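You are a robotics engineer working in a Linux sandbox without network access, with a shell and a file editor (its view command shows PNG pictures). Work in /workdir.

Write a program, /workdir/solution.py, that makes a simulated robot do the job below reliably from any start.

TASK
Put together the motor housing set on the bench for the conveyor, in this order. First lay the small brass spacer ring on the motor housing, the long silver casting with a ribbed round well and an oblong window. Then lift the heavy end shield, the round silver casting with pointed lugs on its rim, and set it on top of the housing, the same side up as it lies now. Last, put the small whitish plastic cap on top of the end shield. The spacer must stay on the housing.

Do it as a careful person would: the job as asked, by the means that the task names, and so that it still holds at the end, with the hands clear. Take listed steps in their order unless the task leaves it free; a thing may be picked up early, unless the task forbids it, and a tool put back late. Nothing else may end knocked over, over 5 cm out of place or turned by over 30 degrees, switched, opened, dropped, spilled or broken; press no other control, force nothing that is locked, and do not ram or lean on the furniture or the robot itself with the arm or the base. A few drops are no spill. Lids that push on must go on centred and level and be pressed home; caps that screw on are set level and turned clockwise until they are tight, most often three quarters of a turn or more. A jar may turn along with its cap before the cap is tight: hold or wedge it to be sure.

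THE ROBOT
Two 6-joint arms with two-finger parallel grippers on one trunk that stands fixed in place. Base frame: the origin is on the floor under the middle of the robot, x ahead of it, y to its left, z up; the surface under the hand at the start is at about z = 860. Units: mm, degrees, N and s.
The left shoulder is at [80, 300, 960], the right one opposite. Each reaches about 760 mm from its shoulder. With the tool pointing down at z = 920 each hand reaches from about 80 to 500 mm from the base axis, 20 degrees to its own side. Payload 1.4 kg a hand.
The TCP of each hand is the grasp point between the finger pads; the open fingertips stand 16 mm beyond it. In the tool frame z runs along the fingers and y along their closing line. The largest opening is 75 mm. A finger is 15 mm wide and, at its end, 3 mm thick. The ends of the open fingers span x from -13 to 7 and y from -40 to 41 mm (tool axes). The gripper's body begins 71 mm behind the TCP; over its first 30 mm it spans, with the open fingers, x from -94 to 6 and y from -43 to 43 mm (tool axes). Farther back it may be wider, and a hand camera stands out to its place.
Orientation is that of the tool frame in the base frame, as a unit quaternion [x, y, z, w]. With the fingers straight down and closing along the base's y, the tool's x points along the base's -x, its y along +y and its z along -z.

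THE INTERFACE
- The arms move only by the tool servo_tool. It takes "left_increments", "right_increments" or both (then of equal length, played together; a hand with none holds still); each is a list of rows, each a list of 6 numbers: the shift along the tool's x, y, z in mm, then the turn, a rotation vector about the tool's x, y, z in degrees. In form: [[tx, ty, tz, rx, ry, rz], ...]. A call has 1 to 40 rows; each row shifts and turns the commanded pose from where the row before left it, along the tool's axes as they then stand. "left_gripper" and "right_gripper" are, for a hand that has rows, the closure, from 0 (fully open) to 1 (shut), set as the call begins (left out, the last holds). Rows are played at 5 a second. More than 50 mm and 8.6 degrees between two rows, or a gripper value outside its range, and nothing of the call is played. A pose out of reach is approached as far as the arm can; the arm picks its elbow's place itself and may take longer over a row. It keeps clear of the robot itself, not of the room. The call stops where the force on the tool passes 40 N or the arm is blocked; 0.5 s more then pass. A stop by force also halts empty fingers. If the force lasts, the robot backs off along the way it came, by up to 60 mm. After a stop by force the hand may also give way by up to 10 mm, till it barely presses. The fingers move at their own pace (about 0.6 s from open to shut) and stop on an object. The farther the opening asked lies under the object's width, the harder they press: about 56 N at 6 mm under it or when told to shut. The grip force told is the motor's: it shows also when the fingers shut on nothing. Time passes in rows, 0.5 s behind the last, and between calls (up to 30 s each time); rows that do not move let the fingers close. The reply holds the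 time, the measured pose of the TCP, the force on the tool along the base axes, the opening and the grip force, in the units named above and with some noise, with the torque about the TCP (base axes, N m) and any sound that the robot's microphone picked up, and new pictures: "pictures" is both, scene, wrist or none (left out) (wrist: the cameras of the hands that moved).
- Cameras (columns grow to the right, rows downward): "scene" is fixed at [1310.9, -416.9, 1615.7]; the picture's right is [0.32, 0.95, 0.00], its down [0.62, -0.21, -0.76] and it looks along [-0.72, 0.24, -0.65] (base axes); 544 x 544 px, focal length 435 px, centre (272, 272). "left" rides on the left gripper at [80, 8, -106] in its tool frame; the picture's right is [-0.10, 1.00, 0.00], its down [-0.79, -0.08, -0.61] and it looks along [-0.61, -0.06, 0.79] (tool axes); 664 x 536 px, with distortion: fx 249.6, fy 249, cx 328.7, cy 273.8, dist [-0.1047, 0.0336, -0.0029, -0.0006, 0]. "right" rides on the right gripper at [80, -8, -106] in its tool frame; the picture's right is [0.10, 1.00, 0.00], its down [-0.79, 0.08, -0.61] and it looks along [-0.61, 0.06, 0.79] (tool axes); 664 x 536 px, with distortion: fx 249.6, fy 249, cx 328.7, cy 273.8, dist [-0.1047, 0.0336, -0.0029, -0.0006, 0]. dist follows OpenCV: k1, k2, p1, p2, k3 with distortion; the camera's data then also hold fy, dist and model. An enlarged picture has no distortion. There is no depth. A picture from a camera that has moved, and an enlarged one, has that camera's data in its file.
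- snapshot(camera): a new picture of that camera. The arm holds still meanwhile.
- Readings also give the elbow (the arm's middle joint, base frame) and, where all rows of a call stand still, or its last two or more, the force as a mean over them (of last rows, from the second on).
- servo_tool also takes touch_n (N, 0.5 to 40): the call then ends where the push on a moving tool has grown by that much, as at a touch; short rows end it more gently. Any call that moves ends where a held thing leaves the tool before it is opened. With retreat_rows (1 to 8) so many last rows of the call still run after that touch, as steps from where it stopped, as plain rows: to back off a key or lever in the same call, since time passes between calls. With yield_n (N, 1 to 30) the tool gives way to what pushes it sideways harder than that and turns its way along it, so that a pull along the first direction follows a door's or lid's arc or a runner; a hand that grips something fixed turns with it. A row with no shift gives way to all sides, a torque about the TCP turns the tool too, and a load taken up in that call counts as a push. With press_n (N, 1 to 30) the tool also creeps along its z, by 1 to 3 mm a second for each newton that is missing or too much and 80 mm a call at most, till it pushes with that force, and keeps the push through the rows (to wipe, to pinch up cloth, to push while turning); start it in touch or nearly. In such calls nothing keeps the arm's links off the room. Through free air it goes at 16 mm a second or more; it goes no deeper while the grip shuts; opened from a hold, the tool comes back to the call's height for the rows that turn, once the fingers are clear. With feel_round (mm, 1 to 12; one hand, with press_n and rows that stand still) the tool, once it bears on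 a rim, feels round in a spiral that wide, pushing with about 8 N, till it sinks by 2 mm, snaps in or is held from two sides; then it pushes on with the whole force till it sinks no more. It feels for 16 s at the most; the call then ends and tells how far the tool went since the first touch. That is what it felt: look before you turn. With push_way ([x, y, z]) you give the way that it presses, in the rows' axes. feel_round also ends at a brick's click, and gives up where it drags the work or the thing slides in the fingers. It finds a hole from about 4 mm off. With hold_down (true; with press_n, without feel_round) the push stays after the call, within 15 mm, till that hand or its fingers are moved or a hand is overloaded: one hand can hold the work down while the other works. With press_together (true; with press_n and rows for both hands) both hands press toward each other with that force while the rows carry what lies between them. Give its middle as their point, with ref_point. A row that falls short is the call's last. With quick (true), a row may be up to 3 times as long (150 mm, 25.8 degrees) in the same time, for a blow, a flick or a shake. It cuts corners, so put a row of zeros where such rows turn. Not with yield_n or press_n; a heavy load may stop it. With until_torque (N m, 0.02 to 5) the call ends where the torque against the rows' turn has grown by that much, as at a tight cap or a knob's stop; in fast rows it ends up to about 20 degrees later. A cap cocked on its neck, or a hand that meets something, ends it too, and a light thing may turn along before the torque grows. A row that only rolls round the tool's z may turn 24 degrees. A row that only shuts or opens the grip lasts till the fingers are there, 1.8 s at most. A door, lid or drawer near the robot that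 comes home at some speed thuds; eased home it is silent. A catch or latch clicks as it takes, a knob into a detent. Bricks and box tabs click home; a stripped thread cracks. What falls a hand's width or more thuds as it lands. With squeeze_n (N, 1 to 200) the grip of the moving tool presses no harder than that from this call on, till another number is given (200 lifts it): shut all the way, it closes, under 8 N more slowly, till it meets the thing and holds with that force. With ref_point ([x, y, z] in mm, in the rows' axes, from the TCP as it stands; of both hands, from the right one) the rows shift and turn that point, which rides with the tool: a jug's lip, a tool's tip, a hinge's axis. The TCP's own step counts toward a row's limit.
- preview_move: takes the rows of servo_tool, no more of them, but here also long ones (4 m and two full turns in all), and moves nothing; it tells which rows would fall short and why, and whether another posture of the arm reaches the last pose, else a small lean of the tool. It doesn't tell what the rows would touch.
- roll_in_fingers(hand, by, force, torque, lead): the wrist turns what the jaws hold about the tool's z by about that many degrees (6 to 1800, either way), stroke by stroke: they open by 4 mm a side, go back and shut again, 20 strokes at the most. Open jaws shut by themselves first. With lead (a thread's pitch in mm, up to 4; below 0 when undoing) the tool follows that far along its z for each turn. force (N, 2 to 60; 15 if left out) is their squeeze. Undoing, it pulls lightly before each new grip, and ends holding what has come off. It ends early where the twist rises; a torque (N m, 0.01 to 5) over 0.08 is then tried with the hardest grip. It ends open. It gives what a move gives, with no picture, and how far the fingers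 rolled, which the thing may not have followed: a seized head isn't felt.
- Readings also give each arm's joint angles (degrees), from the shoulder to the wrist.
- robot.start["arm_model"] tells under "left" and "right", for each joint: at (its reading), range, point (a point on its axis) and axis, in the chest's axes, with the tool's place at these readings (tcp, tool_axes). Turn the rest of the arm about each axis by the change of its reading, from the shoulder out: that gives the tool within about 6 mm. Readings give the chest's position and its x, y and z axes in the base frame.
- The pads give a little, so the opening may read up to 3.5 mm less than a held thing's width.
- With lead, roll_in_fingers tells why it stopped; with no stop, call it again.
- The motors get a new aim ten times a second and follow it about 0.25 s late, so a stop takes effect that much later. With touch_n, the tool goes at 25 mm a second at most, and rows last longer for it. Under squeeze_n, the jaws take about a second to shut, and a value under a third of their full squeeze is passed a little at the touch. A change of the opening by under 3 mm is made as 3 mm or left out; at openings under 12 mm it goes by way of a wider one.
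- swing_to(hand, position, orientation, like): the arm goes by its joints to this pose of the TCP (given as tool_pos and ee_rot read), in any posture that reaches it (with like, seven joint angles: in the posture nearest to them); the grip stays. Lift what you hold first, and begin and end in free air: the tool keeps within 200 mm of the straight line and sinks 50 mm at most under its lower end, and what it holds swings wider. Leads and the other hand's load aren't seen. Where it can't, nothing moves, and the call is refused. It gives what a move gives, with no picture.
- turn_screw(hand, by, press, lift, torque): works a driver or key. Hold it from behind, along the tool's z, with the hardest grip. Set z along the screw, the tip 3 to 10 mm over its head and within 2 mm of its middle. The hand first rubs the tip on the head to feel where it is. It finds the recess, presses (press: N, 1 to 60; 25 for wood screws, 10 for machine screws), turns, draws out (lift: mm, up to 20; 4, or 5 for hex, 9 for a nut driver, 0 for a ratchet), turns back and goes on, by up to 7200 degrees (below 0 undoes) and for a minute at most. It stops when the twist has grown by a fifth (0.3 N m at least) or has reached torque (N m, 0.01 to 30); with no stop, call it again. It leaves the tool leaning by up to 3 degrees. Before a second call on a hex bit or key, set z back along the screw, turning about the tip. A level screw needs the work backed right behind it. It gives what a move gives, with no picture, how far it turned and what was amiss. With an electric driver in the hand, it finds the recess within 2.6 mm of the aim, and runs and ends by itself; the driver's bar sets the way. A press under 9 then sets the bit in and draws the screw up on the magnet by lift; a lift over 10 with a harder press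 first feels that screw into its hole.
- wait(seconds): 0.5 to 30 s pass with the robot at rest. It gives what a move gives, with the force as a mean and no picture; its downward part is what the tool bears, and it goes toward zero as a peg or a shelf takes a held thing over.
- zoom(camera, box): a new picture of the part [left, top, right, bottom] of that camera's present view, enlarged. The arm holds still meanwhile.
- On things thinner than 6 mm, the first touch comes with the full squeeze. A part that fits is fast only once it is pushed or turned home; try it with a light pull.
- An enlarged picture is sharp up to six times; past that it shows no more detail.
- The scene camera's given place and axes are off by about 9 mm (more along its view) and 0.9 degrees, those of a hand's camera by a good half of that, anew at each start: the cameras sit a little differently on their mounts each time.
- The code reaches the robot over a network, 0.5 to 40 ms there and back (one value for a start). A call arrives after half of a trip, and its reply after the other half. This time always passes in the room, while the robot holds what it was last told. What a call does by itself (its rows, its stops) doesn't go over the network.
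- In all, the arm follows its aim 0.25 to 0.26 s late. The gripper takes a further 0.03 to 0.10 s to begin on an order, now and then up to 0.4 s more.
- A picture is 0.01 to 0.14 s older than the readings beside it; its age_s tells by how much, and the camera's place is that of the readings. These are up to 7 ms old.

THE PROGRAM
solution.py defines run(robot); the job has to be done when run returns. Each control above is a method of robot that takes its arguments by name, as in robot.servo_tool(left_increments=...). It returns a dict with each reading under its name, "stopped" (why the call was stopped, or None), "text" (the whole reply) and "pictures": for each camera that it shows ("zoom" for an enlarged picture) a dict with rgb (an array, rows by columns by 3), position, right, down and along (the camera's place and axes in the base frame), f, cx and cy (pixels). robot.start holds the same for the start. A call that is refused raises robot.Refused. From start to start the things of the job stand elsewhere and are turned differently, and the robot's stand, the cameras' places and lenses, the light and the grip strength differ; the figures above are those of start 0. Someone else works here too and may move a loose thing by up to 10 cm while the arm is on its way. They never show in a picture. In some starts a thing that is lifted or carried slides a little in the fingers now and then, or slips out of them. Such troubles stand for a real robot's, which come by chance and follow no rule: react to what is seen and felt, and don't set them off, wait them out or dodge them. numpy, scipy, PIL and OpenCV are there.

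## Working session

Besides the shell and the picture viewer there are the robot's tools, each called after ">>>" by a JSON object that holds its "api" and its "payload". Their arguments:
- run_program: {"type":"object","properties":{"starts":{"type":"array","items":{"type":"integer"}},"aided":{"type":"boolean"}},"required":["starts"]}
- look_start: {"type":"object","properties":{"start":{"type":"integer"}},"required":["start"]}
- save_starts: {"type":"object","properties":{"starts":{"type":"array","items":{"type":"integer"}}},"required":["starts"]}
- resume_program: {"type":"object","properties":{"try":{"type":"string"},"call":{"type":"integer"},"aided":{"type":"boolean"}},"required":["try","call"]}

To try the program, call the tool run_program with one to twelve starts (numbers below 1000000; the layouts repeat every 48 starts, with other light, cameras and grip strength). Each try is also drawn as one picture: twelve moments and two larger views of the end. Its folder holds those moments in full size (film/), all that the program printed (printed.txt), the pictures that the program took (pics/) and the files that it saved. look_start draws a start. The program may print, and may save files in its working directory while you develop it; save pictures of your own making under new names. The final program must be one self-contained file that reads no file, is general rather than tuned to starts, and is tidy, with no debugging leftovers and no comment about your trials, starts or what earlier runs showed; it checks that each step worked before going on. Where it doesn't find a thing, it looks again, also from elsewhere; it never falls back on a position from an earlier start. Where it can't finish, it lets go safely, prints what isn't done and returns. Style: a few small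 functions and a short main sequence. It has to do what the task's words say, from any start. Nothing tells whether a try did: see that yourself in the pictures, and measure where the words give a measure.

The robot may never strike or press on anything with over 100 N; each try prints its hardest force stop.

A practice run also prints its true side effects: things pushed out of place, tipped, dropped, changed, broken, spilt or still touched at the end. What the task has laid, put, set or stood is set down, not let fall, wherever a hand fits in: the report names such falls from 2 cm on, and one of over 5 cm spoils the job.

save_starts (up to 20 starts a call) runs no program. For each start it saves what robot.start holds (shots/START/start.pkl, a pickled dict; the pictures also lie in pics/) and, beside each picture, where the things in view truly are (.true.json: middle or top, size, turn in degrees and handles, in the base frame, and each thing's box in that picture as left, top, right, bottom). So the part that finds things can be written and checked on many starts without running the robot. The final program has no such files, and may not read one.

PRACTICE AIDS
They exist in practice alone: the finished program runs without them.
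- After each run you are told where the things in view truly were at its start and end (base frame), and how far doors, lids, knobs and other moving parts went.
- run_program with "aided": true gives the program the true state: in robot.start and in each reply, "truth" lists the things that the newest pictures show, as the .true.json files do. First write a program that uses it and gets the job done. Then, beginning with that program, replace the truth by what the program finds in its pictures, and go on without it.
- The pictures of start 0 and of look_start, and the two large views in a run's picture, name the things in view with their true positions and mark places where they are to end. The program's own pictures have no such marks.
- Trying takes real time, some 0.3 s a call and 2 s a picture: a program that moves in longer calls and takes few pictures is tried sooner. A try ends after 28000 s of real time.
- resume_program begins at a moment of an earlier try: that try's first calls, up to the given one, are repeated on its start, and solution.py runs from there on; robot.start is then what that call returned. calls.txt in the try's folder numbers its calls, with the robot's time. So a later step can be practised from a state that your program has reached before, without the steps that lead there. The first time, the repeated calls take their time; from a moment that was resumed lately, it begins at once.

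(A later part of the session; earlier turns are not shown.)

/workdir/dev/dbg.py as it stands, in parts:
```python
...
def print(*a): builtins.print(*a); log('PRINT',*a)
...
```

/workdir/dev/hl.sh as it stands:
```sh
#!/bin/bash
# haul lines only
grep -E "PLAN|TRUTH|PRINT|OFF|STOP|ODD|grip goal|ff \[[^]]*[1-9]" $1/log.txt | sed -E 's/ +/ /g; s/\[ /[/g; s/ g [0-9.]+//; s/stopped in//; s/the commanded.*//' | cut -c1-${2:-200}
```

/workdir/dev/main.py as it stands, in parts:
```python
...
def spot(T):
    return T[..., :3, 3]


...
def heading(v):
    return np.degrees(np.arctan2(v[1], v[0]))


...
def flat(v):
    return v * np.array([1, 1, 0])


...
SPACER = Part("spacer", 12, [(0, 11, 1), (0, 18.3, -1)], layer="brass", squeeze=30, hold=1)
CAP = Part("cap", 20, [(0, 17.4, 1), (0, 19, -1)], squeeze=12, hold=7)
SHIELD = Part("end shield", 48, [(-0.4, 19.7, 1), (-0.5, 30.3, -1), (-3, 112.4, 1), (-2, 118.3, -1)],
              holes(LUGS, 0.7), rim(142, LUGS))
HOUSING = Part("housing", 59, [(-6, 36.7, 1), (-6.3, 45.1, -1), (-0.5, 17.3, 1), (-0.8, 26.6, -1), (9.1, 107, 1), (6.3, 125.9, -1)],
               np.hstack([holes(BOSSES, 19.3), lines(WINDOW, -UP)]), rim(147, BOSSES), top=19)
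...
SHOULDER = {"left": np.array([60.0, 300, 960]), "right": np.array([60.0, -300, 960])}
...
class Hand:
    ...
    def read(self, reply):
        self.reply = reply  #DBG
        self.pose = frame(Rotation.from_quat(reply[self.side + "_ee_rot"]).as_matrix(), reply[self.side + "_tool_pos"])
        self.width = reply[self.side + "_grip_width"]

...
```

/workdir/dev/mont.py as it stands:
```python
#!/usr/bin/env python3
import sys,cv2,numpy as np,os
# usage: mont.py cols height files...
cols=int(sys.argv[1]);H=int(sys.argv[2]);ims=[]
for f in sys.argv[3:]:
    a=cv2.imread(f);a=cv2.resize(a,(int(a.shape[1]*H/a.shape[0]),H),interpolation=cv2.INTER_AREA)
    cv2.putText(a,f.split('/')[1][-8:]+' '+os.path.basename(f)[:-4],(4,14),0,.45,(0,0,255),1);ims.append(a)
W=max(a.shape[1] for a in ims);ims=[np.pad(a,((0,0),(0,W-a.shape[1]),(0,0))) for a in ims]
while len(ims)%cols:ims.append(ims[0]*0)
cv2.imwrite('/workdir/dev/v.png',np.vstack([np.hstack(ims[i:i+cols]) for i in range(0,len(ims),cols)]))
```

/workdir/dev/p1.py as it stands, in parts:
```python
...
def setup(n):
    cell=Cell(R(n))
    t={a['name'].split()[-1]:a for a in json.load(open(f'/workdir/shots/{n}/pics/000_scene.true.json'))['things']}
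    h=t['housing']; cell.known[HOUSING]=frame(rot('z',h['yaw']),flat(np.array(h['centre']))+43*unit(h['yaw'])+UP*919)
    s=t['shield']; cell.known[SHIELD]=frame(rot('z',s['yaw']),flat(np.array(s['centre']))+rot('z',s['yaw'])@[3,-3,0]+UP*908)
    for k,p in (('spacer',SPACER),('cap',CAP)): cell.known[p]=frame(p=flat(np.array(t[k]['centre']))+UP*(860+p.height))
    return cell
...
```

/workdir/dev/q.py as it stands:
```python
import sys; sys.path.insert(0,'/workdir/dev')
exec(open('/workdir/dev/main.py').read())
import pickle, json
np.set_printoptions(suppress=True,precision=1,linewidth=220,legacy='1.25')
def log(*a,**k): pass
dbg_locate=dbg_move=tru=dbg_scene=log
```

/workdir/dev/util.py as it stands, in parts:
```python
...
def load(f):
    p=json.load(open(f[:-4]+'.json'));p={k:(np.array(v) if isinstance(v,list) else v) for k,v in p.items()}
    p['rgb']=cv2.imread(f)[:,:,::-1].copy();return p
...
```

View /workdir/start0/pics/000_scene.png

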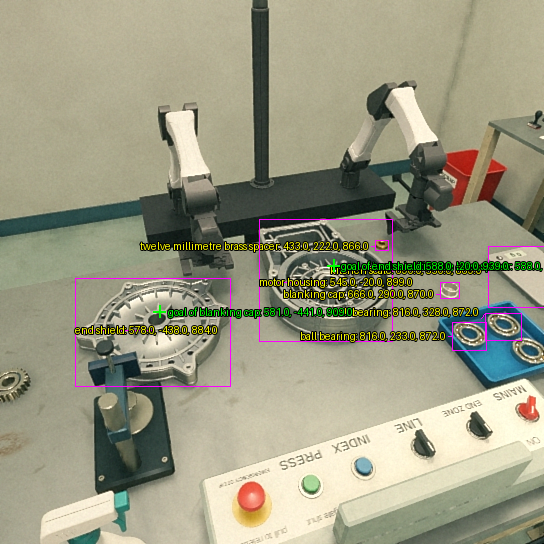

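```bash
cd /workdir; python3 - <<'E'
exec(open('/workdir/dev/p1.py').read().split("if __name__")[0])
for n in range(48):
    c=setup(n); k=c.known
    S,H=k[SHIELD],k[HOUSING]
    f=lambda T:'%4.0f %4.0f'%(T[0,3],T[1,3])
    print('%2d'%n,'H',f(H),'%4.0f'%heading(H[:3,0]),'S',f(S),'%4.0f'%heading(S[:3,0]),'d %3.0f'%norm(flat(spot(S)-spot(H))),'rS(r) %3.0f rH(r) %3.0f rH(l) %3.0f rS(l) %3.0f'%tuple(norm(flat(spot(a)-SHOULDER[b])) for a,b in ((S,'right'),(H,'right'),(H,'left'),(S,'left'))),'sp',f(k[SPACER]),'cap',f(k[CAP]))
E
```

```text
 0 H  588  -20    0 S  582 -438   51 d 418 rS(r) 540 rH(r) 598 rH(l) 617 rS(l) 904 sp  433  222 cap  666  290
 1 H  632   80    0 S  502 -318  148 d 419 rS(r) 442 rH(r) 687 rH(l) 613 rS(l) 760 sp  461  270 cap  628  368
 2 H  600 -100    0 S  551 -506    1 d 409 rS(r) 532 rH(r) 576 rH(l) 672 rS(l) 944 sp  527  199 cap  646  262
 3 H  600  -65    0 S  506 -425   78 d 372 rS(r) 463 rH(r) 589 rH(l) 652 rS(l) 851 sp  518  122 cap  702  200
 4 H  550  -91    0 S  484 -470   98 d 384 rS(r) 456 rH(r) 533 rH(l) 627 rS(l) 878 sp  435  100 cap  608  263
 5 H  532 -144    1 S  519 -536   92 d 392 rS(r) 516 rH(r) 497 rH(l) 648 rS(l) 954 sp  376  184 cap  614  157
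 6 H  562 -134   -4 S  599 -499    0 d 367 rS(r) 575 rH(r) 529 rH(l) 664 rS(l) 964 sp  500   72 cap  711  110
 7 H  651 -145    5 S  571 -491  -90 d 355 rS(r) 546 rH(r) 611 rH(l) 740 rS(l) 942 sp  462   86 cap  611  190
 8 H  576   49  175 S  510 -364 -126 d 418 rS(r) 454 rH(r) 623 rH(l) 574 rS(l) 802 sp  326  177 cap  480  270
 9 H  533 -173 -178 S  514 -516  -95 d 344 rS(r) 502 rH(r) 490 rH(l) 669 rS(l) 933 sp  371   45 cap  609   49
10 H  621   59  177 S  557 -316   68 d 381 rS(r) 497 rH(r) 666 rH(l) 611 rS(l) 792 sp  613  368 cap  665  281
11 H  636  134   -1 S  592 -364   36 d 500 rS(r) 536 rH(r) 721 rH(l) 599 rS(l) 851 sp  426  335 cap  672  403
12 H  600  -77    0 S  547 -442  180 d 369 rS(r) 507 rH(r) 584 rH(l) 659 rS(l) 888 sp  473  188 cap  609  300
13 H  562   80    0 S  509 -349 -144 d 433 rS(r) 452 rH(r) 630 rH(l) 548 rS(l) 789 sp  538  296 cap  616  294
14 H  665   77 -180 S  479 -277   87 d 400 rS(r) 420 rH(r) 713 rH(l) 645 rS(l) 713 sp  540  363 cap  610  269
15 H  567 -156 -176 S  425 -516  176 d 387 rS(r) 424 rH(r) 527 rH(l) 682 rS(l) 894 sp  448  127 cap  586  174
16 H  507 -112    8 S  544 -465  -91 d 355 rS(r) 511 rH(r) 485 rH(l) 608 rS(l) 905 sp  452  138 cap  669  111
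17 H  665  136  177 S  510 -292    6 d 455 rS(r) 450 rH(r) 746 rH(l) 627 rS(l) 744 sp  438  308 cap  646  437
18 H  611   39  173 S  545 -359  -82 d 404 rS(r) 489 rH(r) 647 rH(l) 610 rS(l) 819 sp  550  378 cap  654  291
19 H  688  246    8 S  494 -178   52 d 466 rS(r) 451 rH(r) 832 rH(l) 630 rS(l) 646 sp  373  494 cap  570  562
20 H  644   27 -178 S  560 -401 -180 d 437 rS(r) 510 rH(r) 670 rH(l) 644 rS(l) 861 sp  500  385 cap  599  230
21 H  600  -29    0 S  625 -434   71 d 406 rS(r) 581 rH(r) 604 rH(l) 632 rS(l) 926 sp  561  162 cap  635  257
22 H  600 -135    0 S  619 -495   88 d 361 rS(r) 592 rH(r) 565 rH(l) 693 rS(l) 972 sp  496  160 cap  602   59
23 H  642  117 -177 S  456 -258  176 d 418 rS(r) 398 rH(r) 716 rH(l) 610 rS(l) 684 sp  357  266 cap  598  331
24 H  680  118 -176 S  488 -224  -97 d 392 rS(r) 434 rH(r) 748 rH(l) 646 rS(l) 676 sp  371  431 cap  602  497
25 H  540 -112 -176 S  574 -501 -112 d 390 rS(r) 552 rH(r) 516 rH(l) 633 rS(l) 951 sp  558   94 cap  570  170
26 H  565  -62   -5 S  613 -403  -96 d 344 rS(r) 562 rH(r) 558 rH(l) 621 rS(l) 894 sp  525  302 cap  716  194
27 H  653  -70 -175 S  526 -446    9 d 397 rS(r) 489 rH(r) 636 rH(l) 699 rS(l) 880 sp  556  247 cap  652  263
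28 H  535   75   -3 S  518 -307  178 d 382 rS(r) 458 rH(r) 605 rH(l) 526 rS(l) 760 sp  441  278 cap  674  322
29 H  669 -138   -1 S  521 -497  -90 d 389 rS(r) 501 rH(r) 630 rH(l) 750 rS(l) 921 sp  363  -14 cap  635  111
30 H  640   97    2 S  442 -323 -170 d 464 rS(r) 382 rH(r) 703 rH(l) 615 rS(l) 730 sp  502  374 cap  629  369
31 H  586 -103 -175 S  570 -484   15 d 382 rS(r) 542 rH(r) 562 rH(l) 663 rS(l) 935 sp  438  129 cap  658  246
32 H  482  -70    0 S  484 -478 -108 d 408 rS(r) 460 rH(r) 481 rH(l) 561 rS(l) 886 sp  496  169 cap  571  225
33 H  623   16   14 S  664 -374  -88 d 393 rS(r) 609 rH(r) 646 rH(l) 630 rS(l) 905 sp  460  251 cap  748  233
34 H  594  -20    0 S  516 -378 -100 d 367 rS(r) 462 rH(r) 603 rH(l) 623 rS(l) 817 sp  456  251 cap  607  259
35 H  629 -188   -3 S  571 -548  -90 d 364 rS(r) 568 rH(r) 580 rH(l) 750 rS(l) 990 sp  412   12 cap  680   80
36 H  667   98 -180 S  621 -242  -90 d 343 rS(r) 564 rH(r) 726 rH(l) 640 rS(l) 780 sp  432  400 cap  763  319
37 H  600 -193    0 S  571 -526  -90 d 334 rS(r) 559 rH(r) 550 rH(l) 731 rS(l) 971 sp  411   54 cap  716  135
38 H  584   33   -5 S  594 -308  -95 d 341 rS(r) 534 rH(r) 621 rH(l) 588 rS(l) 809 sp  424  259 cap  709  329
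39 H  620  -79   -1 S  659 -430   99 d 353 rS(r) 613 rH(r) 602 rH(l) 676 rS(l) 944 sp  472  151 cap  716  257
40 H  625   39  178 S  552 -365  -46 d 410 rS(r) 496 rH(r) 659 rH(l) 623 rS(l) 827 sp  415  298 cap  621  290
41 H  529  -20    0 S  547 -422  164 d 403 rS(r) 502 rH(r) 546 rH(l) 568 rS(l) 871 sp  473  247 cap  635  227
42 H  669  118 -178 S  567 -282   28 d 414 rS(r) 507 rH(r) 739 rH(l) 635 rS(l) 772 sp  464  333 cap  760  315
43 H  511  -20    0 S  568 -394   -1 d 378 rS(r) 517 rH(r) 531 rH(l) 553 rS(l) 860 sp  488  201 cap  567  298
44 H  627 -139   -4 S  477 -485  -86 d 377 rS(r) 456 rH(r) 589 rH(l) 717 rS(l) 889 sp  612  105 cap  655  215
45 H  513   31  178 S  550 -374  -12 d 406 rS(r) 496 rH(r) 561 rH(l) 527 rS(l) 833 sp  505  275 cap  666  311
46 H  579  -21 -177 S  490 -388  170 d 377 rS(r) 438 rH(r) 589 rH(l) 610 rS(l) 811 sp  518  291 cap  689  193
47 H  464  -51  177 S  518 -462   14 d 415 rS(r) 486 rH(r) 475 rH(l) 535 rS(l) 889 sp  389  252 cap  614  263
```

```bash
cd /workdir; dev/hl.sh runs/029_start47 190 | head -70
```

```text
OFF shield [49.1 -408.6 -11. ] 0.64
 TRUTH [('spacer', [389.0, 252.0, 866.0], -175.0, 0), ('cap', [614.0, 263.0, 870.0], -71.0, 0), ('shield', [514.0, -460.0, 884.0], 14.0, 0), ('housing', [507.0, -53.0, 899.0], 177.0, 0)]
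PLAN shield [(26, 'right', (56, -90, 32, 22, 22)), (27, 'right', (56, -90, 28, 22, 22)), (28, 'right', (56, -90, 36, 22, 22))]
 t=40.4 r grip goal [560.3 -338.3 906.1] err [0. 0. 0.] rot [0. 0. 0.] ff [0. 0. 0.] lag 10 dq [0. 1.2 -0. -1.4 1. 0.1] F [-6.4, 0.8, 1.5] w 54.9 
 t=42.6 r goal [560.3 -338.3 906.1] err [0.6 -1.9 2.6] rot [-0.3 -0.2 -0.3] ff [0. 0. 10.5] lag 58 dq [-0.2 -2.7 -2.3 -5.6 -0.5 -0.5] F [-8.6, 1.5, -8.7] w 54.9 
 t=43.7 r goal [558.5 -343.3 924.3] err [1.6 0.1 1.2] rot [-0.3 -0.4 -0.5] ff [0. 0. 10.5] lag 71 dq [-0.5 -4.7 -2.4 -4.7 0.4 -0.3] F [1.9, 1.2, -11.3] w 54.9 
 t=44.9 r goal [556.5 -348.8 942.5] err [0.4 1.2 2.2] rot [-0.1 -0.2 -0.2] ff [-0.2 -0. 10.4] lag 70 dq [-0.5 -4.4 -2.4 -5.1 0.7 -0.3] F [-1.0, 1.1, -11.0] w 54.6 
 t=46.0 r goal [554.4 -355. 960.7] err [0.6 1.7 2.5] rot [0.1 -0.2 -0.3] ff [-0.2 -0.1 10.2] lag 68 dq [-0.6 -4.4 -2.3 -5.2 1.1 -0.3] F [3.8, 1.5, -10.3] w 54.6 
 t=47.2 r goal [552. -361.7 978.7] err [0.1 2. 1.1] rot [0.2 0.2 0.1] ff [-0.3 -0.3 10. ] lag 68 dq [-0.6 -4.6 -1.9 -5.7 1.4 0.2] F [3.5, 1.1, -10.0] w 54.6 
 t=48.3 r goal [549.4 -369. 996.5] err [-0.7 1.3 1.1] rot [0.2 -0.2 -0.2] ff [-0.3 -0.5 9.9] lag 68 dq [-0.6 -4. -3. -4.8 1.9 0.2] F [3.1, 0.8, -10.3] w 54.6 
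 t=49.5 r goal [546.6 -376.8 1014.2] err [-1. 0.8 -0.3] rot [0.2 0.2 0.1] ff [-0.2 -0.6 9.9] lag 60 dq [-0.5 -3.2 -2.6 -5.3 2.2 0.6] F [-1.7, 1.2, -11.1] w 54.6 
 t=50.6 r goal [530.4 -372.9 1014.2] err [1. -1.3 -1.1] rot [0. 0.2 -0.6] ff [-0.1 -0.7 9.9] lag 60 dq [-0.5 -4.5 -1.3 -5.6 2.9 0.2] F [8.9, -1.3, -7.4] w 54.6 
 t=51.8 r goal [514. -369.7 1014.2] err [0.1 -2.8 -2.4] rot [-0.3 0.3 -0.8] ff [-0.2 -0.6 10. ] lag 56 dq [-0.4 -4.3 -1.7 -4.3 3.6 0.3] F [6.4, -0.4, -8.0] w 54.6 
 t=52.9 r goal [497.5 -367. 1014.2] err [-1.3 -3.2 -2.2] rot [-0.3 0.3 -0.7] ff [-0.2 -0.3 10.2] lag 54 dq [-0.1 -4. -1.9 -3.9 3.9 0.6] F [7.0, -1.5, -8.7] w 54.6 
 t=54.1 r goal [481. -364.9 1014.2] err [-0.8 -4.2 -1.5] rot [-0.2 0.6 -1. ] ff [-0.1 0. 10.3] lag 51 dq [0.1 -4.3 -1.2 -4.1 4.6 0.5] F [4.7, -0.8, -8.5] w 54.6 
 t=55.2 r goal [464.4 -363.4 1014.2] err [-1.8 -2.4 -0.4] rot [0.1 0.5 -0.8] ff [-0. 0.5 10.4] lag 48 dq [0.2 -3.9 -1.4 -3.6 4.9 0.6] F [5.2, -1.2, -8.2] w 54.6 
 t=56.4 r goal [464.4 -346.9 1014.2] err [0. -8.5 -6.4] rot [-1.2 0.5 -1.1] ff [0.2 0.7 10.5] lag 58 dq [1. -4.3 -2. -3.8 5.4 1.9] F [3.7, -3.4, -10.0] w 54.6 
 t=57.5 r goal [464.4 -330.5 1014.2] err [-0.8 -0.3 -3.2] rot [-0.4 0.6 -0.7] ff [0.2 1.5 11. ] lag 58 dq [0.4 -4. -2. -4.4 6.2 1.4] F [1.9, -2.2, -10.2] w 54.6 
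 t=58.6 r goal [464.4 -314. 1014.2] err [-1.3 0.4 -2.9] rot [-0.3 0.6 -0.4] ff [0.2 1.6 11.2] lag 60 dq [0.4 -4.1 -2.1 -5.2 5.7 1.6] F [4.6, -3.8, -9.1] w 54.6 
 t=59.8 r goal [464.5 -297.5 1014.2] err [0.3 -0.2 -2.1] rot [-0.1 0.2 -0.8] ff [0.4 1.5 11.5] lag 62 dq [0.5 -4.2 -2.2 -5.4 5.4 1.2] F [6.3, -3.2, -8.6] w 54.6 
 t=61.0 r goal [464.5 -281. 1014.2] err [0.8 -2.6 -1.8] rot [-0.1 0.2 -0.5] ff [0.3 1.6 11.6] lag 65 dq [0.9 -4.5 -1.9 -6.1 4.9 1.8] F [4.9, -2.7, -10.6] w 54.6 
 t=62.1 r goal [464.5 -264.6 1014.2] err [0.1 -0.4 -1. ] rot [0.2 0.1 -0.6] ff [0.3 1.8 11.8] lag 66 dq [0.8 -4.2 -2.2 -6.2 5. 1.5] F [9.1, -2.8, -7.9] w 54.6 
 t=63.2 r goal [464.5 -248.1 1014.2] err [0.8 1.7 0. ] rot [0.4 0.1 -0.2] ff [0.3 1.9 11.8] lag 66 dq [0.6 -4.5 -1.8 -6.9 4.6 1.6] F [7.4, -2.4, -8.5] w 54.6 
 t=64.4 r goal [464.5 -231.6 1014.2] err [1.4 1.4 0.4] rot [0.5 0.3 -0.4] ff [0.2 1.7 11.8] lag 67 dq [0.6 -4.8 -1.5 -7.3 4.3 1.4] F [5.1, -1.9, -9.1] w 54.6 
 t=65.5 r goal [464.5 -215.2 1014.2] err [0.7 -1.3 -0.8] rot [0.3 0.3 -0.2] ff [0. 1.5 11.8] lag 70 dq [1. -4.7 -1.8 -7.4 3.8 2. ] F [4.8, -1.8, -10.1] w 54.6 
 t=66.7 r goal [464.6 -198.7 1014.2] err [-1.2 1.6 -0.5] rot [0.3 0.3 -0.3] ff [-0. 1.7 11.9] lag 72 dq [0.5 -4.3 -2.4 -7.5 4.1 1.5] F [3.7, -1.9, -10.2] w 54.6 
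 t=67.8 r goal [464.6 -182.2 1014.2] err [-1. 0.7 0. ] rot [0.6 0.4 -0.4] ff [0.1 1.5 11.9] lag 70 dq [0.7 -2.5 -3.2 -8.1 3.5 1.3] F [-6.0, -2.9, -13.0] w 54.6 
 TRUTH [('spacer', [389.0, 252.0, 866.0], -175.0, 0), ('shield', [459.0, -295.0, 944.0], 33.0, 23), ('housing', [507.0, -53.0, 899.0], 177.0, 0)]
 t=78.8 r grip goal [454.8 -177.3 993.7] err [0. 0. 0.] rot [0. 0. 0.] ff [0. 0. 0.] lag 3 dq [-0. 0.3 0.1 -0.6 -0.2 0.3] F [-1.8, -1.2, 0.3] w 74.9 
OFF shield [-15. -247.7 30.2] 17.03
 TRUTH [('spacer', [389.0, 252.0, 866.0], -175.0, 0), ('cap', [614.0, 263.0, 870.0], -71.0, 0), ('shield', [453.0, -294.0, 933.0], 35.0, 18), ('housing', [507.0, -53.0, 899.0], 177.0, 0)]
PLAN shield [(18, 'right', (238, 90, 36, 20, 20)), (20, 'right', (238, 90, 32, 20, 20)), (20, 'right', (238, 90, 40, 20, 20))]
 t=102.1 r grip goal [471.2 -425.6 911.1] err [0. 0. 0.] rot [0. 0. 0.] ff [0. 0. 0.] lag 10 dq [-0.1 0.8 0.6 -0.6 -1. -0.4] F [-0.8, 0.6, 2.6] w 42.3 
 t=104.3 r goal [471.2 -425.6 911.1] err [1.9 0.1 2.5] rot [-0.2 -0.7 0.4] ff [0. 0. 9.7] lag 37 dq [0. -1.8 -1.7 -3.1 3.2 1.1] F [-6.1, 2.9, -8.4] w 42.3 
 t=105.4 r goal [471.2 -426. 926. ] err [3.3 -0.6 1.9] rot [-0.2 -1.2 0.7] ff [0. 0. 9.7] lag 55 dq [0.2 -3.7 -3. -2.1 2.2 1. ] F [-0.9, -0.4, -11.6] w 42.3 
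 t=106.6 r goal [471.2 -425.9 941. ] err [2.1 -1.3 3.4] rot [-0.9 -0.9 0.3] ff [-0.3 0.1 9.5] lag 52 dq [-0. -3.2 -3. -2.3 2.6 0.9] F [1.4, -0.6, -10.0] w 42.3 
 t=107.7 r goal [471.2 -425.3 956.1] err [3.5 -1.1 2.2] rot [-0.8 -0.6 0.8] ff [-0.5 0.2 9.1] lag 51 dq [-0.1 -3.8 -2.1 -2.8 2. 1.2] F [5.8, -3.6, -8.1] w 42.3 
 t=108.9 r goal [471.1 -424.3 971.3] err [1.7 -1. -0.1] rot [-0.6 -0.2 0.5] ff [-0.9 0.3 8.9] lag 51 dq [0. -3.8 -2.5 -2.5 1.6 0.8] F [-0.6, 0.7, -12.7] w 42.3 
 t=110.0 r goal [471. -422.8 986.5] err [1.4 -0.6 -1.3] rot [-0.6 0.2 0.3] ff [-1.1 0.4 8.8] lag 53 dq [-0.1 -3.9 -2.5 -2.6 1.3 0.5] F [0.6, -0.3, -12.1] w 42.3 
 t=111.2 r goal [469.7 -406.5 986.5] err [-1.5 -6.2 -0.6] rot [-0.6 0.5 -0.7] ff [-1.2 0.5 8.2] lag 44 dq [0.7 -3.6 -1.1 -3.5 1.5 0.5] F [5.8, -5.9, -7.9] w 42.3 
 t=112.3 r goal [468.5 -390.2 986.5] err [-0.7 -2.8 -1.2] rot [-0.5 0.7 -0.8] ff [-1. 1.1 7.4] lag 40 dq [0.4 -3.4 -1. -3.1 2.3 -0. ] F [2.4, -2.1, -7.8] w 42.3 
 t=113.5 r goal [467.2 -373.9 986.5] err [-0.9 -3.1 -1.2] rot [-0.4 0.8 -1. ] ff [-1. 1.4 6.5] lag 36 dq [0.5 -3.2 -0.6 -2.9 2.6 0. ] F [6.0, -4.0, -4.5] w 42.3 
 t=114.6 r goal [466. -357.7 986.5] err [-1. -3.6 -1.6] rot [-0.2 1. -0.9] ff [-0.9 1.7 5.5] lag 32 dq [0.8 -3. -0.2 -2.7 2.4 0.2] F [2.7, -3.4, -7.4] w 42.3 
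 t=115.7 r goal [464.7 -341.4 986.5] err [-2.6 -7.2 -1.9] rot [-0.3 0.9 -1.4] ff [-0.8 2. 4.2] lag 30 dq [1.4 -2.3 -0.4 -2. 2.8 0.4] F [5.0, -7.2, -2.3] w 42.3 
 t=116.9 r goal [463.4 -325.1 986.5] err [-2.7 -4.4 -2. ] rot [-0.4 0.7 -1.3] ff [-0.5 2.8 2.7] lag 26 dq [1.1 -1.5 -0.6 -1.1 3.7 0.4] F [1.8, -6.3, -3.5] w 42.3 
 t=118.0 r goal [462.2 -308.8 986.5] err [-2.6 -1.8 -2.4] rot [-0.3 0.6 -0.7] ff [-0.3 3.2 0.8] lag 21 dq [1. -1. -0.3 -0.3 3.7 0.7] F [2.6, -1.8, -2.1] w 42.3 
 t=119.2 r goal [460.9 -292.5 986.5] err [-1.5 -3.3 -2.5] rot [-0.3 0.8 -0.8] ff [-0. 3.4 0.1] lag 22 dq [1.3 -1.2 0.3 -0.9 3.8 0.9] F [4.4, -4.8, 0.2] w 42.3 
 t=120.3 r goal [459.7 -276.2 986.5] err [-1.1 -0.9 -2.4] rot [-0.4 0.8 -0.3] ff [0.2 3.7 0. ] lag 22 dq [1. -1.3 0.4 -1.3 4.1 1.1] F [4.8, -2.8, 0.1] w 42.3 
 t=121.5 r goal [458.4 -260. 986.5] err [-1.2 -1.6 -2.3] rot [-0.3 0.8 -0.3] ff [0.3 3.8 0. ] lag 23 dq [1.2 -1.2 0.4 -1.7 3.9 1.2] F [1.3, -3.7, -2.2] w 42.3 
 t=122.8 r goal [464.1 -244.8 986.5] err [-2.3 -0.4 -2.4] rot [-0.3 0.8 0.4] ff [0.4 4. 0. ] lag 24 dq [1.2 0.5 -0.8 -2.1 3.7 1.7] F [-9.5, -5.8, -4.0] w 42.3 
 t=124.0 r goal [469.7 -229.6 986.5] err [-4.5 -3.5 -2.4] rot [-0.2 1.5 0.2] ff [0.6 4. 0. ] lag 30 dq [1.7 0.5 -0.6 -3.6 3.2 1.8] F [-7.0, -6.9, -3.1] w 42.3 
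 t=125.1 r goal [475.4 -214.4 986.5] err [-3.6 -1.9 -1.8] rot [-0.3 1.3 0.7] ff [1.1 4.3 0. ] lag 32 dq [1.6 0.5 -0.7 -4.3 3.4 2.1] F [-5.2, -8.1, 1.3] w 42.3 
 t=126.3 r goal [481. -199.2 986.5] err [-1.8 -1. -1.7] rot [-0.4 1.2 1. ] ff [1.4 4.5 0. ] lag 33 dq [1.5 0.2 -0.4 -4.9 3.4 2.4] F [0.3, -4.7, 1.0] w 42.3 
 t=127.4 r goal [486.7 -184. 986.5] err [-2.2 -4.3 -1.8] rot [-0.5 1.2 1. ] ff [1.6 4.6 0. ] lag 38 dq [2. 0.5 -0.8 -5.3 3.2 2.8] F [-8.1, -8.1, -2.4] w 42.0 
 t=128.6 r goal [486.7 -184. 986.5] err [-1.9 0.4 -1.1] rot [-0.2 0.7 1.1] ff [1.8 5.1 0. ] lag 35 dq [1.5 -0.7 -0.1 -5.2 3.8 2.4] F [1.9, -3.6, 1.2] w 42.0 
 TRUTH [('spacer', [389.0, 252.0, 866.0], -175.0, 0), ('shield', [462.0, -56.0, 962.0], 38.0, 0), ('housing', [507.0, -53.0, 899.0], 177.0, 0)]
 t=135.4 r grip goal [484.9 -186.4 985.1] err [0. 0. 0.] rot [0. 0. 0.] ff [0. 0. 0.] lag 3 dq [0.1 -0.4 0.1 0. -0.1 0.2] F [2.0, 0.5, 1.2] w 74.9 
OFF shield [2.6 -9. 67. ] 0.55
 TRUTH [('spacer', [389.0, 252.0, 866.0], -175.0, 0), ('cap', [614.0, 263.0, 870.0], -71.0, 0), ('shield', [462.0, -56.0, 962.0], 38.0, 0), ('housing', [507.0, -53.0, 899.0], 177.0, 0)]
```

```bash
cd /workdir; python3 - <<'E'
import json,numpy as np
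for n in range(48):
    t=json.load(open(f'shots/{n}/pics/000_scene.true.json'))['things']
    s=[a for a in t if 'shield' in a['name']][0]; h=[a for a in t if 'housing' in a['name']][0]
    c=np.array(s['centre'][:2]); hc=np.array(h['centre'][:2])
    o=[(a['name'].split()[-1],(np.array(a['centre'][:2])-c).astype(int).tolist(),a.get('size')) for a in t if a is not s and a is not h and np.linalg.norm(np.array(a['centre'][:2])-c)<480]
    print(n,o)
E
python3 dev/mont.py 3 500 shots/{1,14,19,24,33,39}/pics/000_scene.png
```

```text
0 []
1 []
2 []
3 []
4 []
5 []
6 []
7 []
8 []
9 []
10 []
11 []
12 []
13 []
14 [('pinion', [214, -270], [72.0, 72.0, 22.0])]
15 []
16 []
17 []
18 []
19 [('pinion', [150, -321], [72.0, 72.0, 22.0])]
20 []
21 []
22 []
23 [('pinion', [181, -239], [72.0, 72.0, 22.0])]
24 [('pinion', [149, -279], [72.0, 72.0, 22.0])]
25 []
26 []
27 []
28 []
29 []
30 []
31 []
32 []
33 []
34 []
35 []
36 [('pinion', [116, -261], [72.0, 72.0, 22.0])]
37 []
38 []
39 []
40 []
41 []
42 []
43 []
44 []
45 []
46 []
47 []
```

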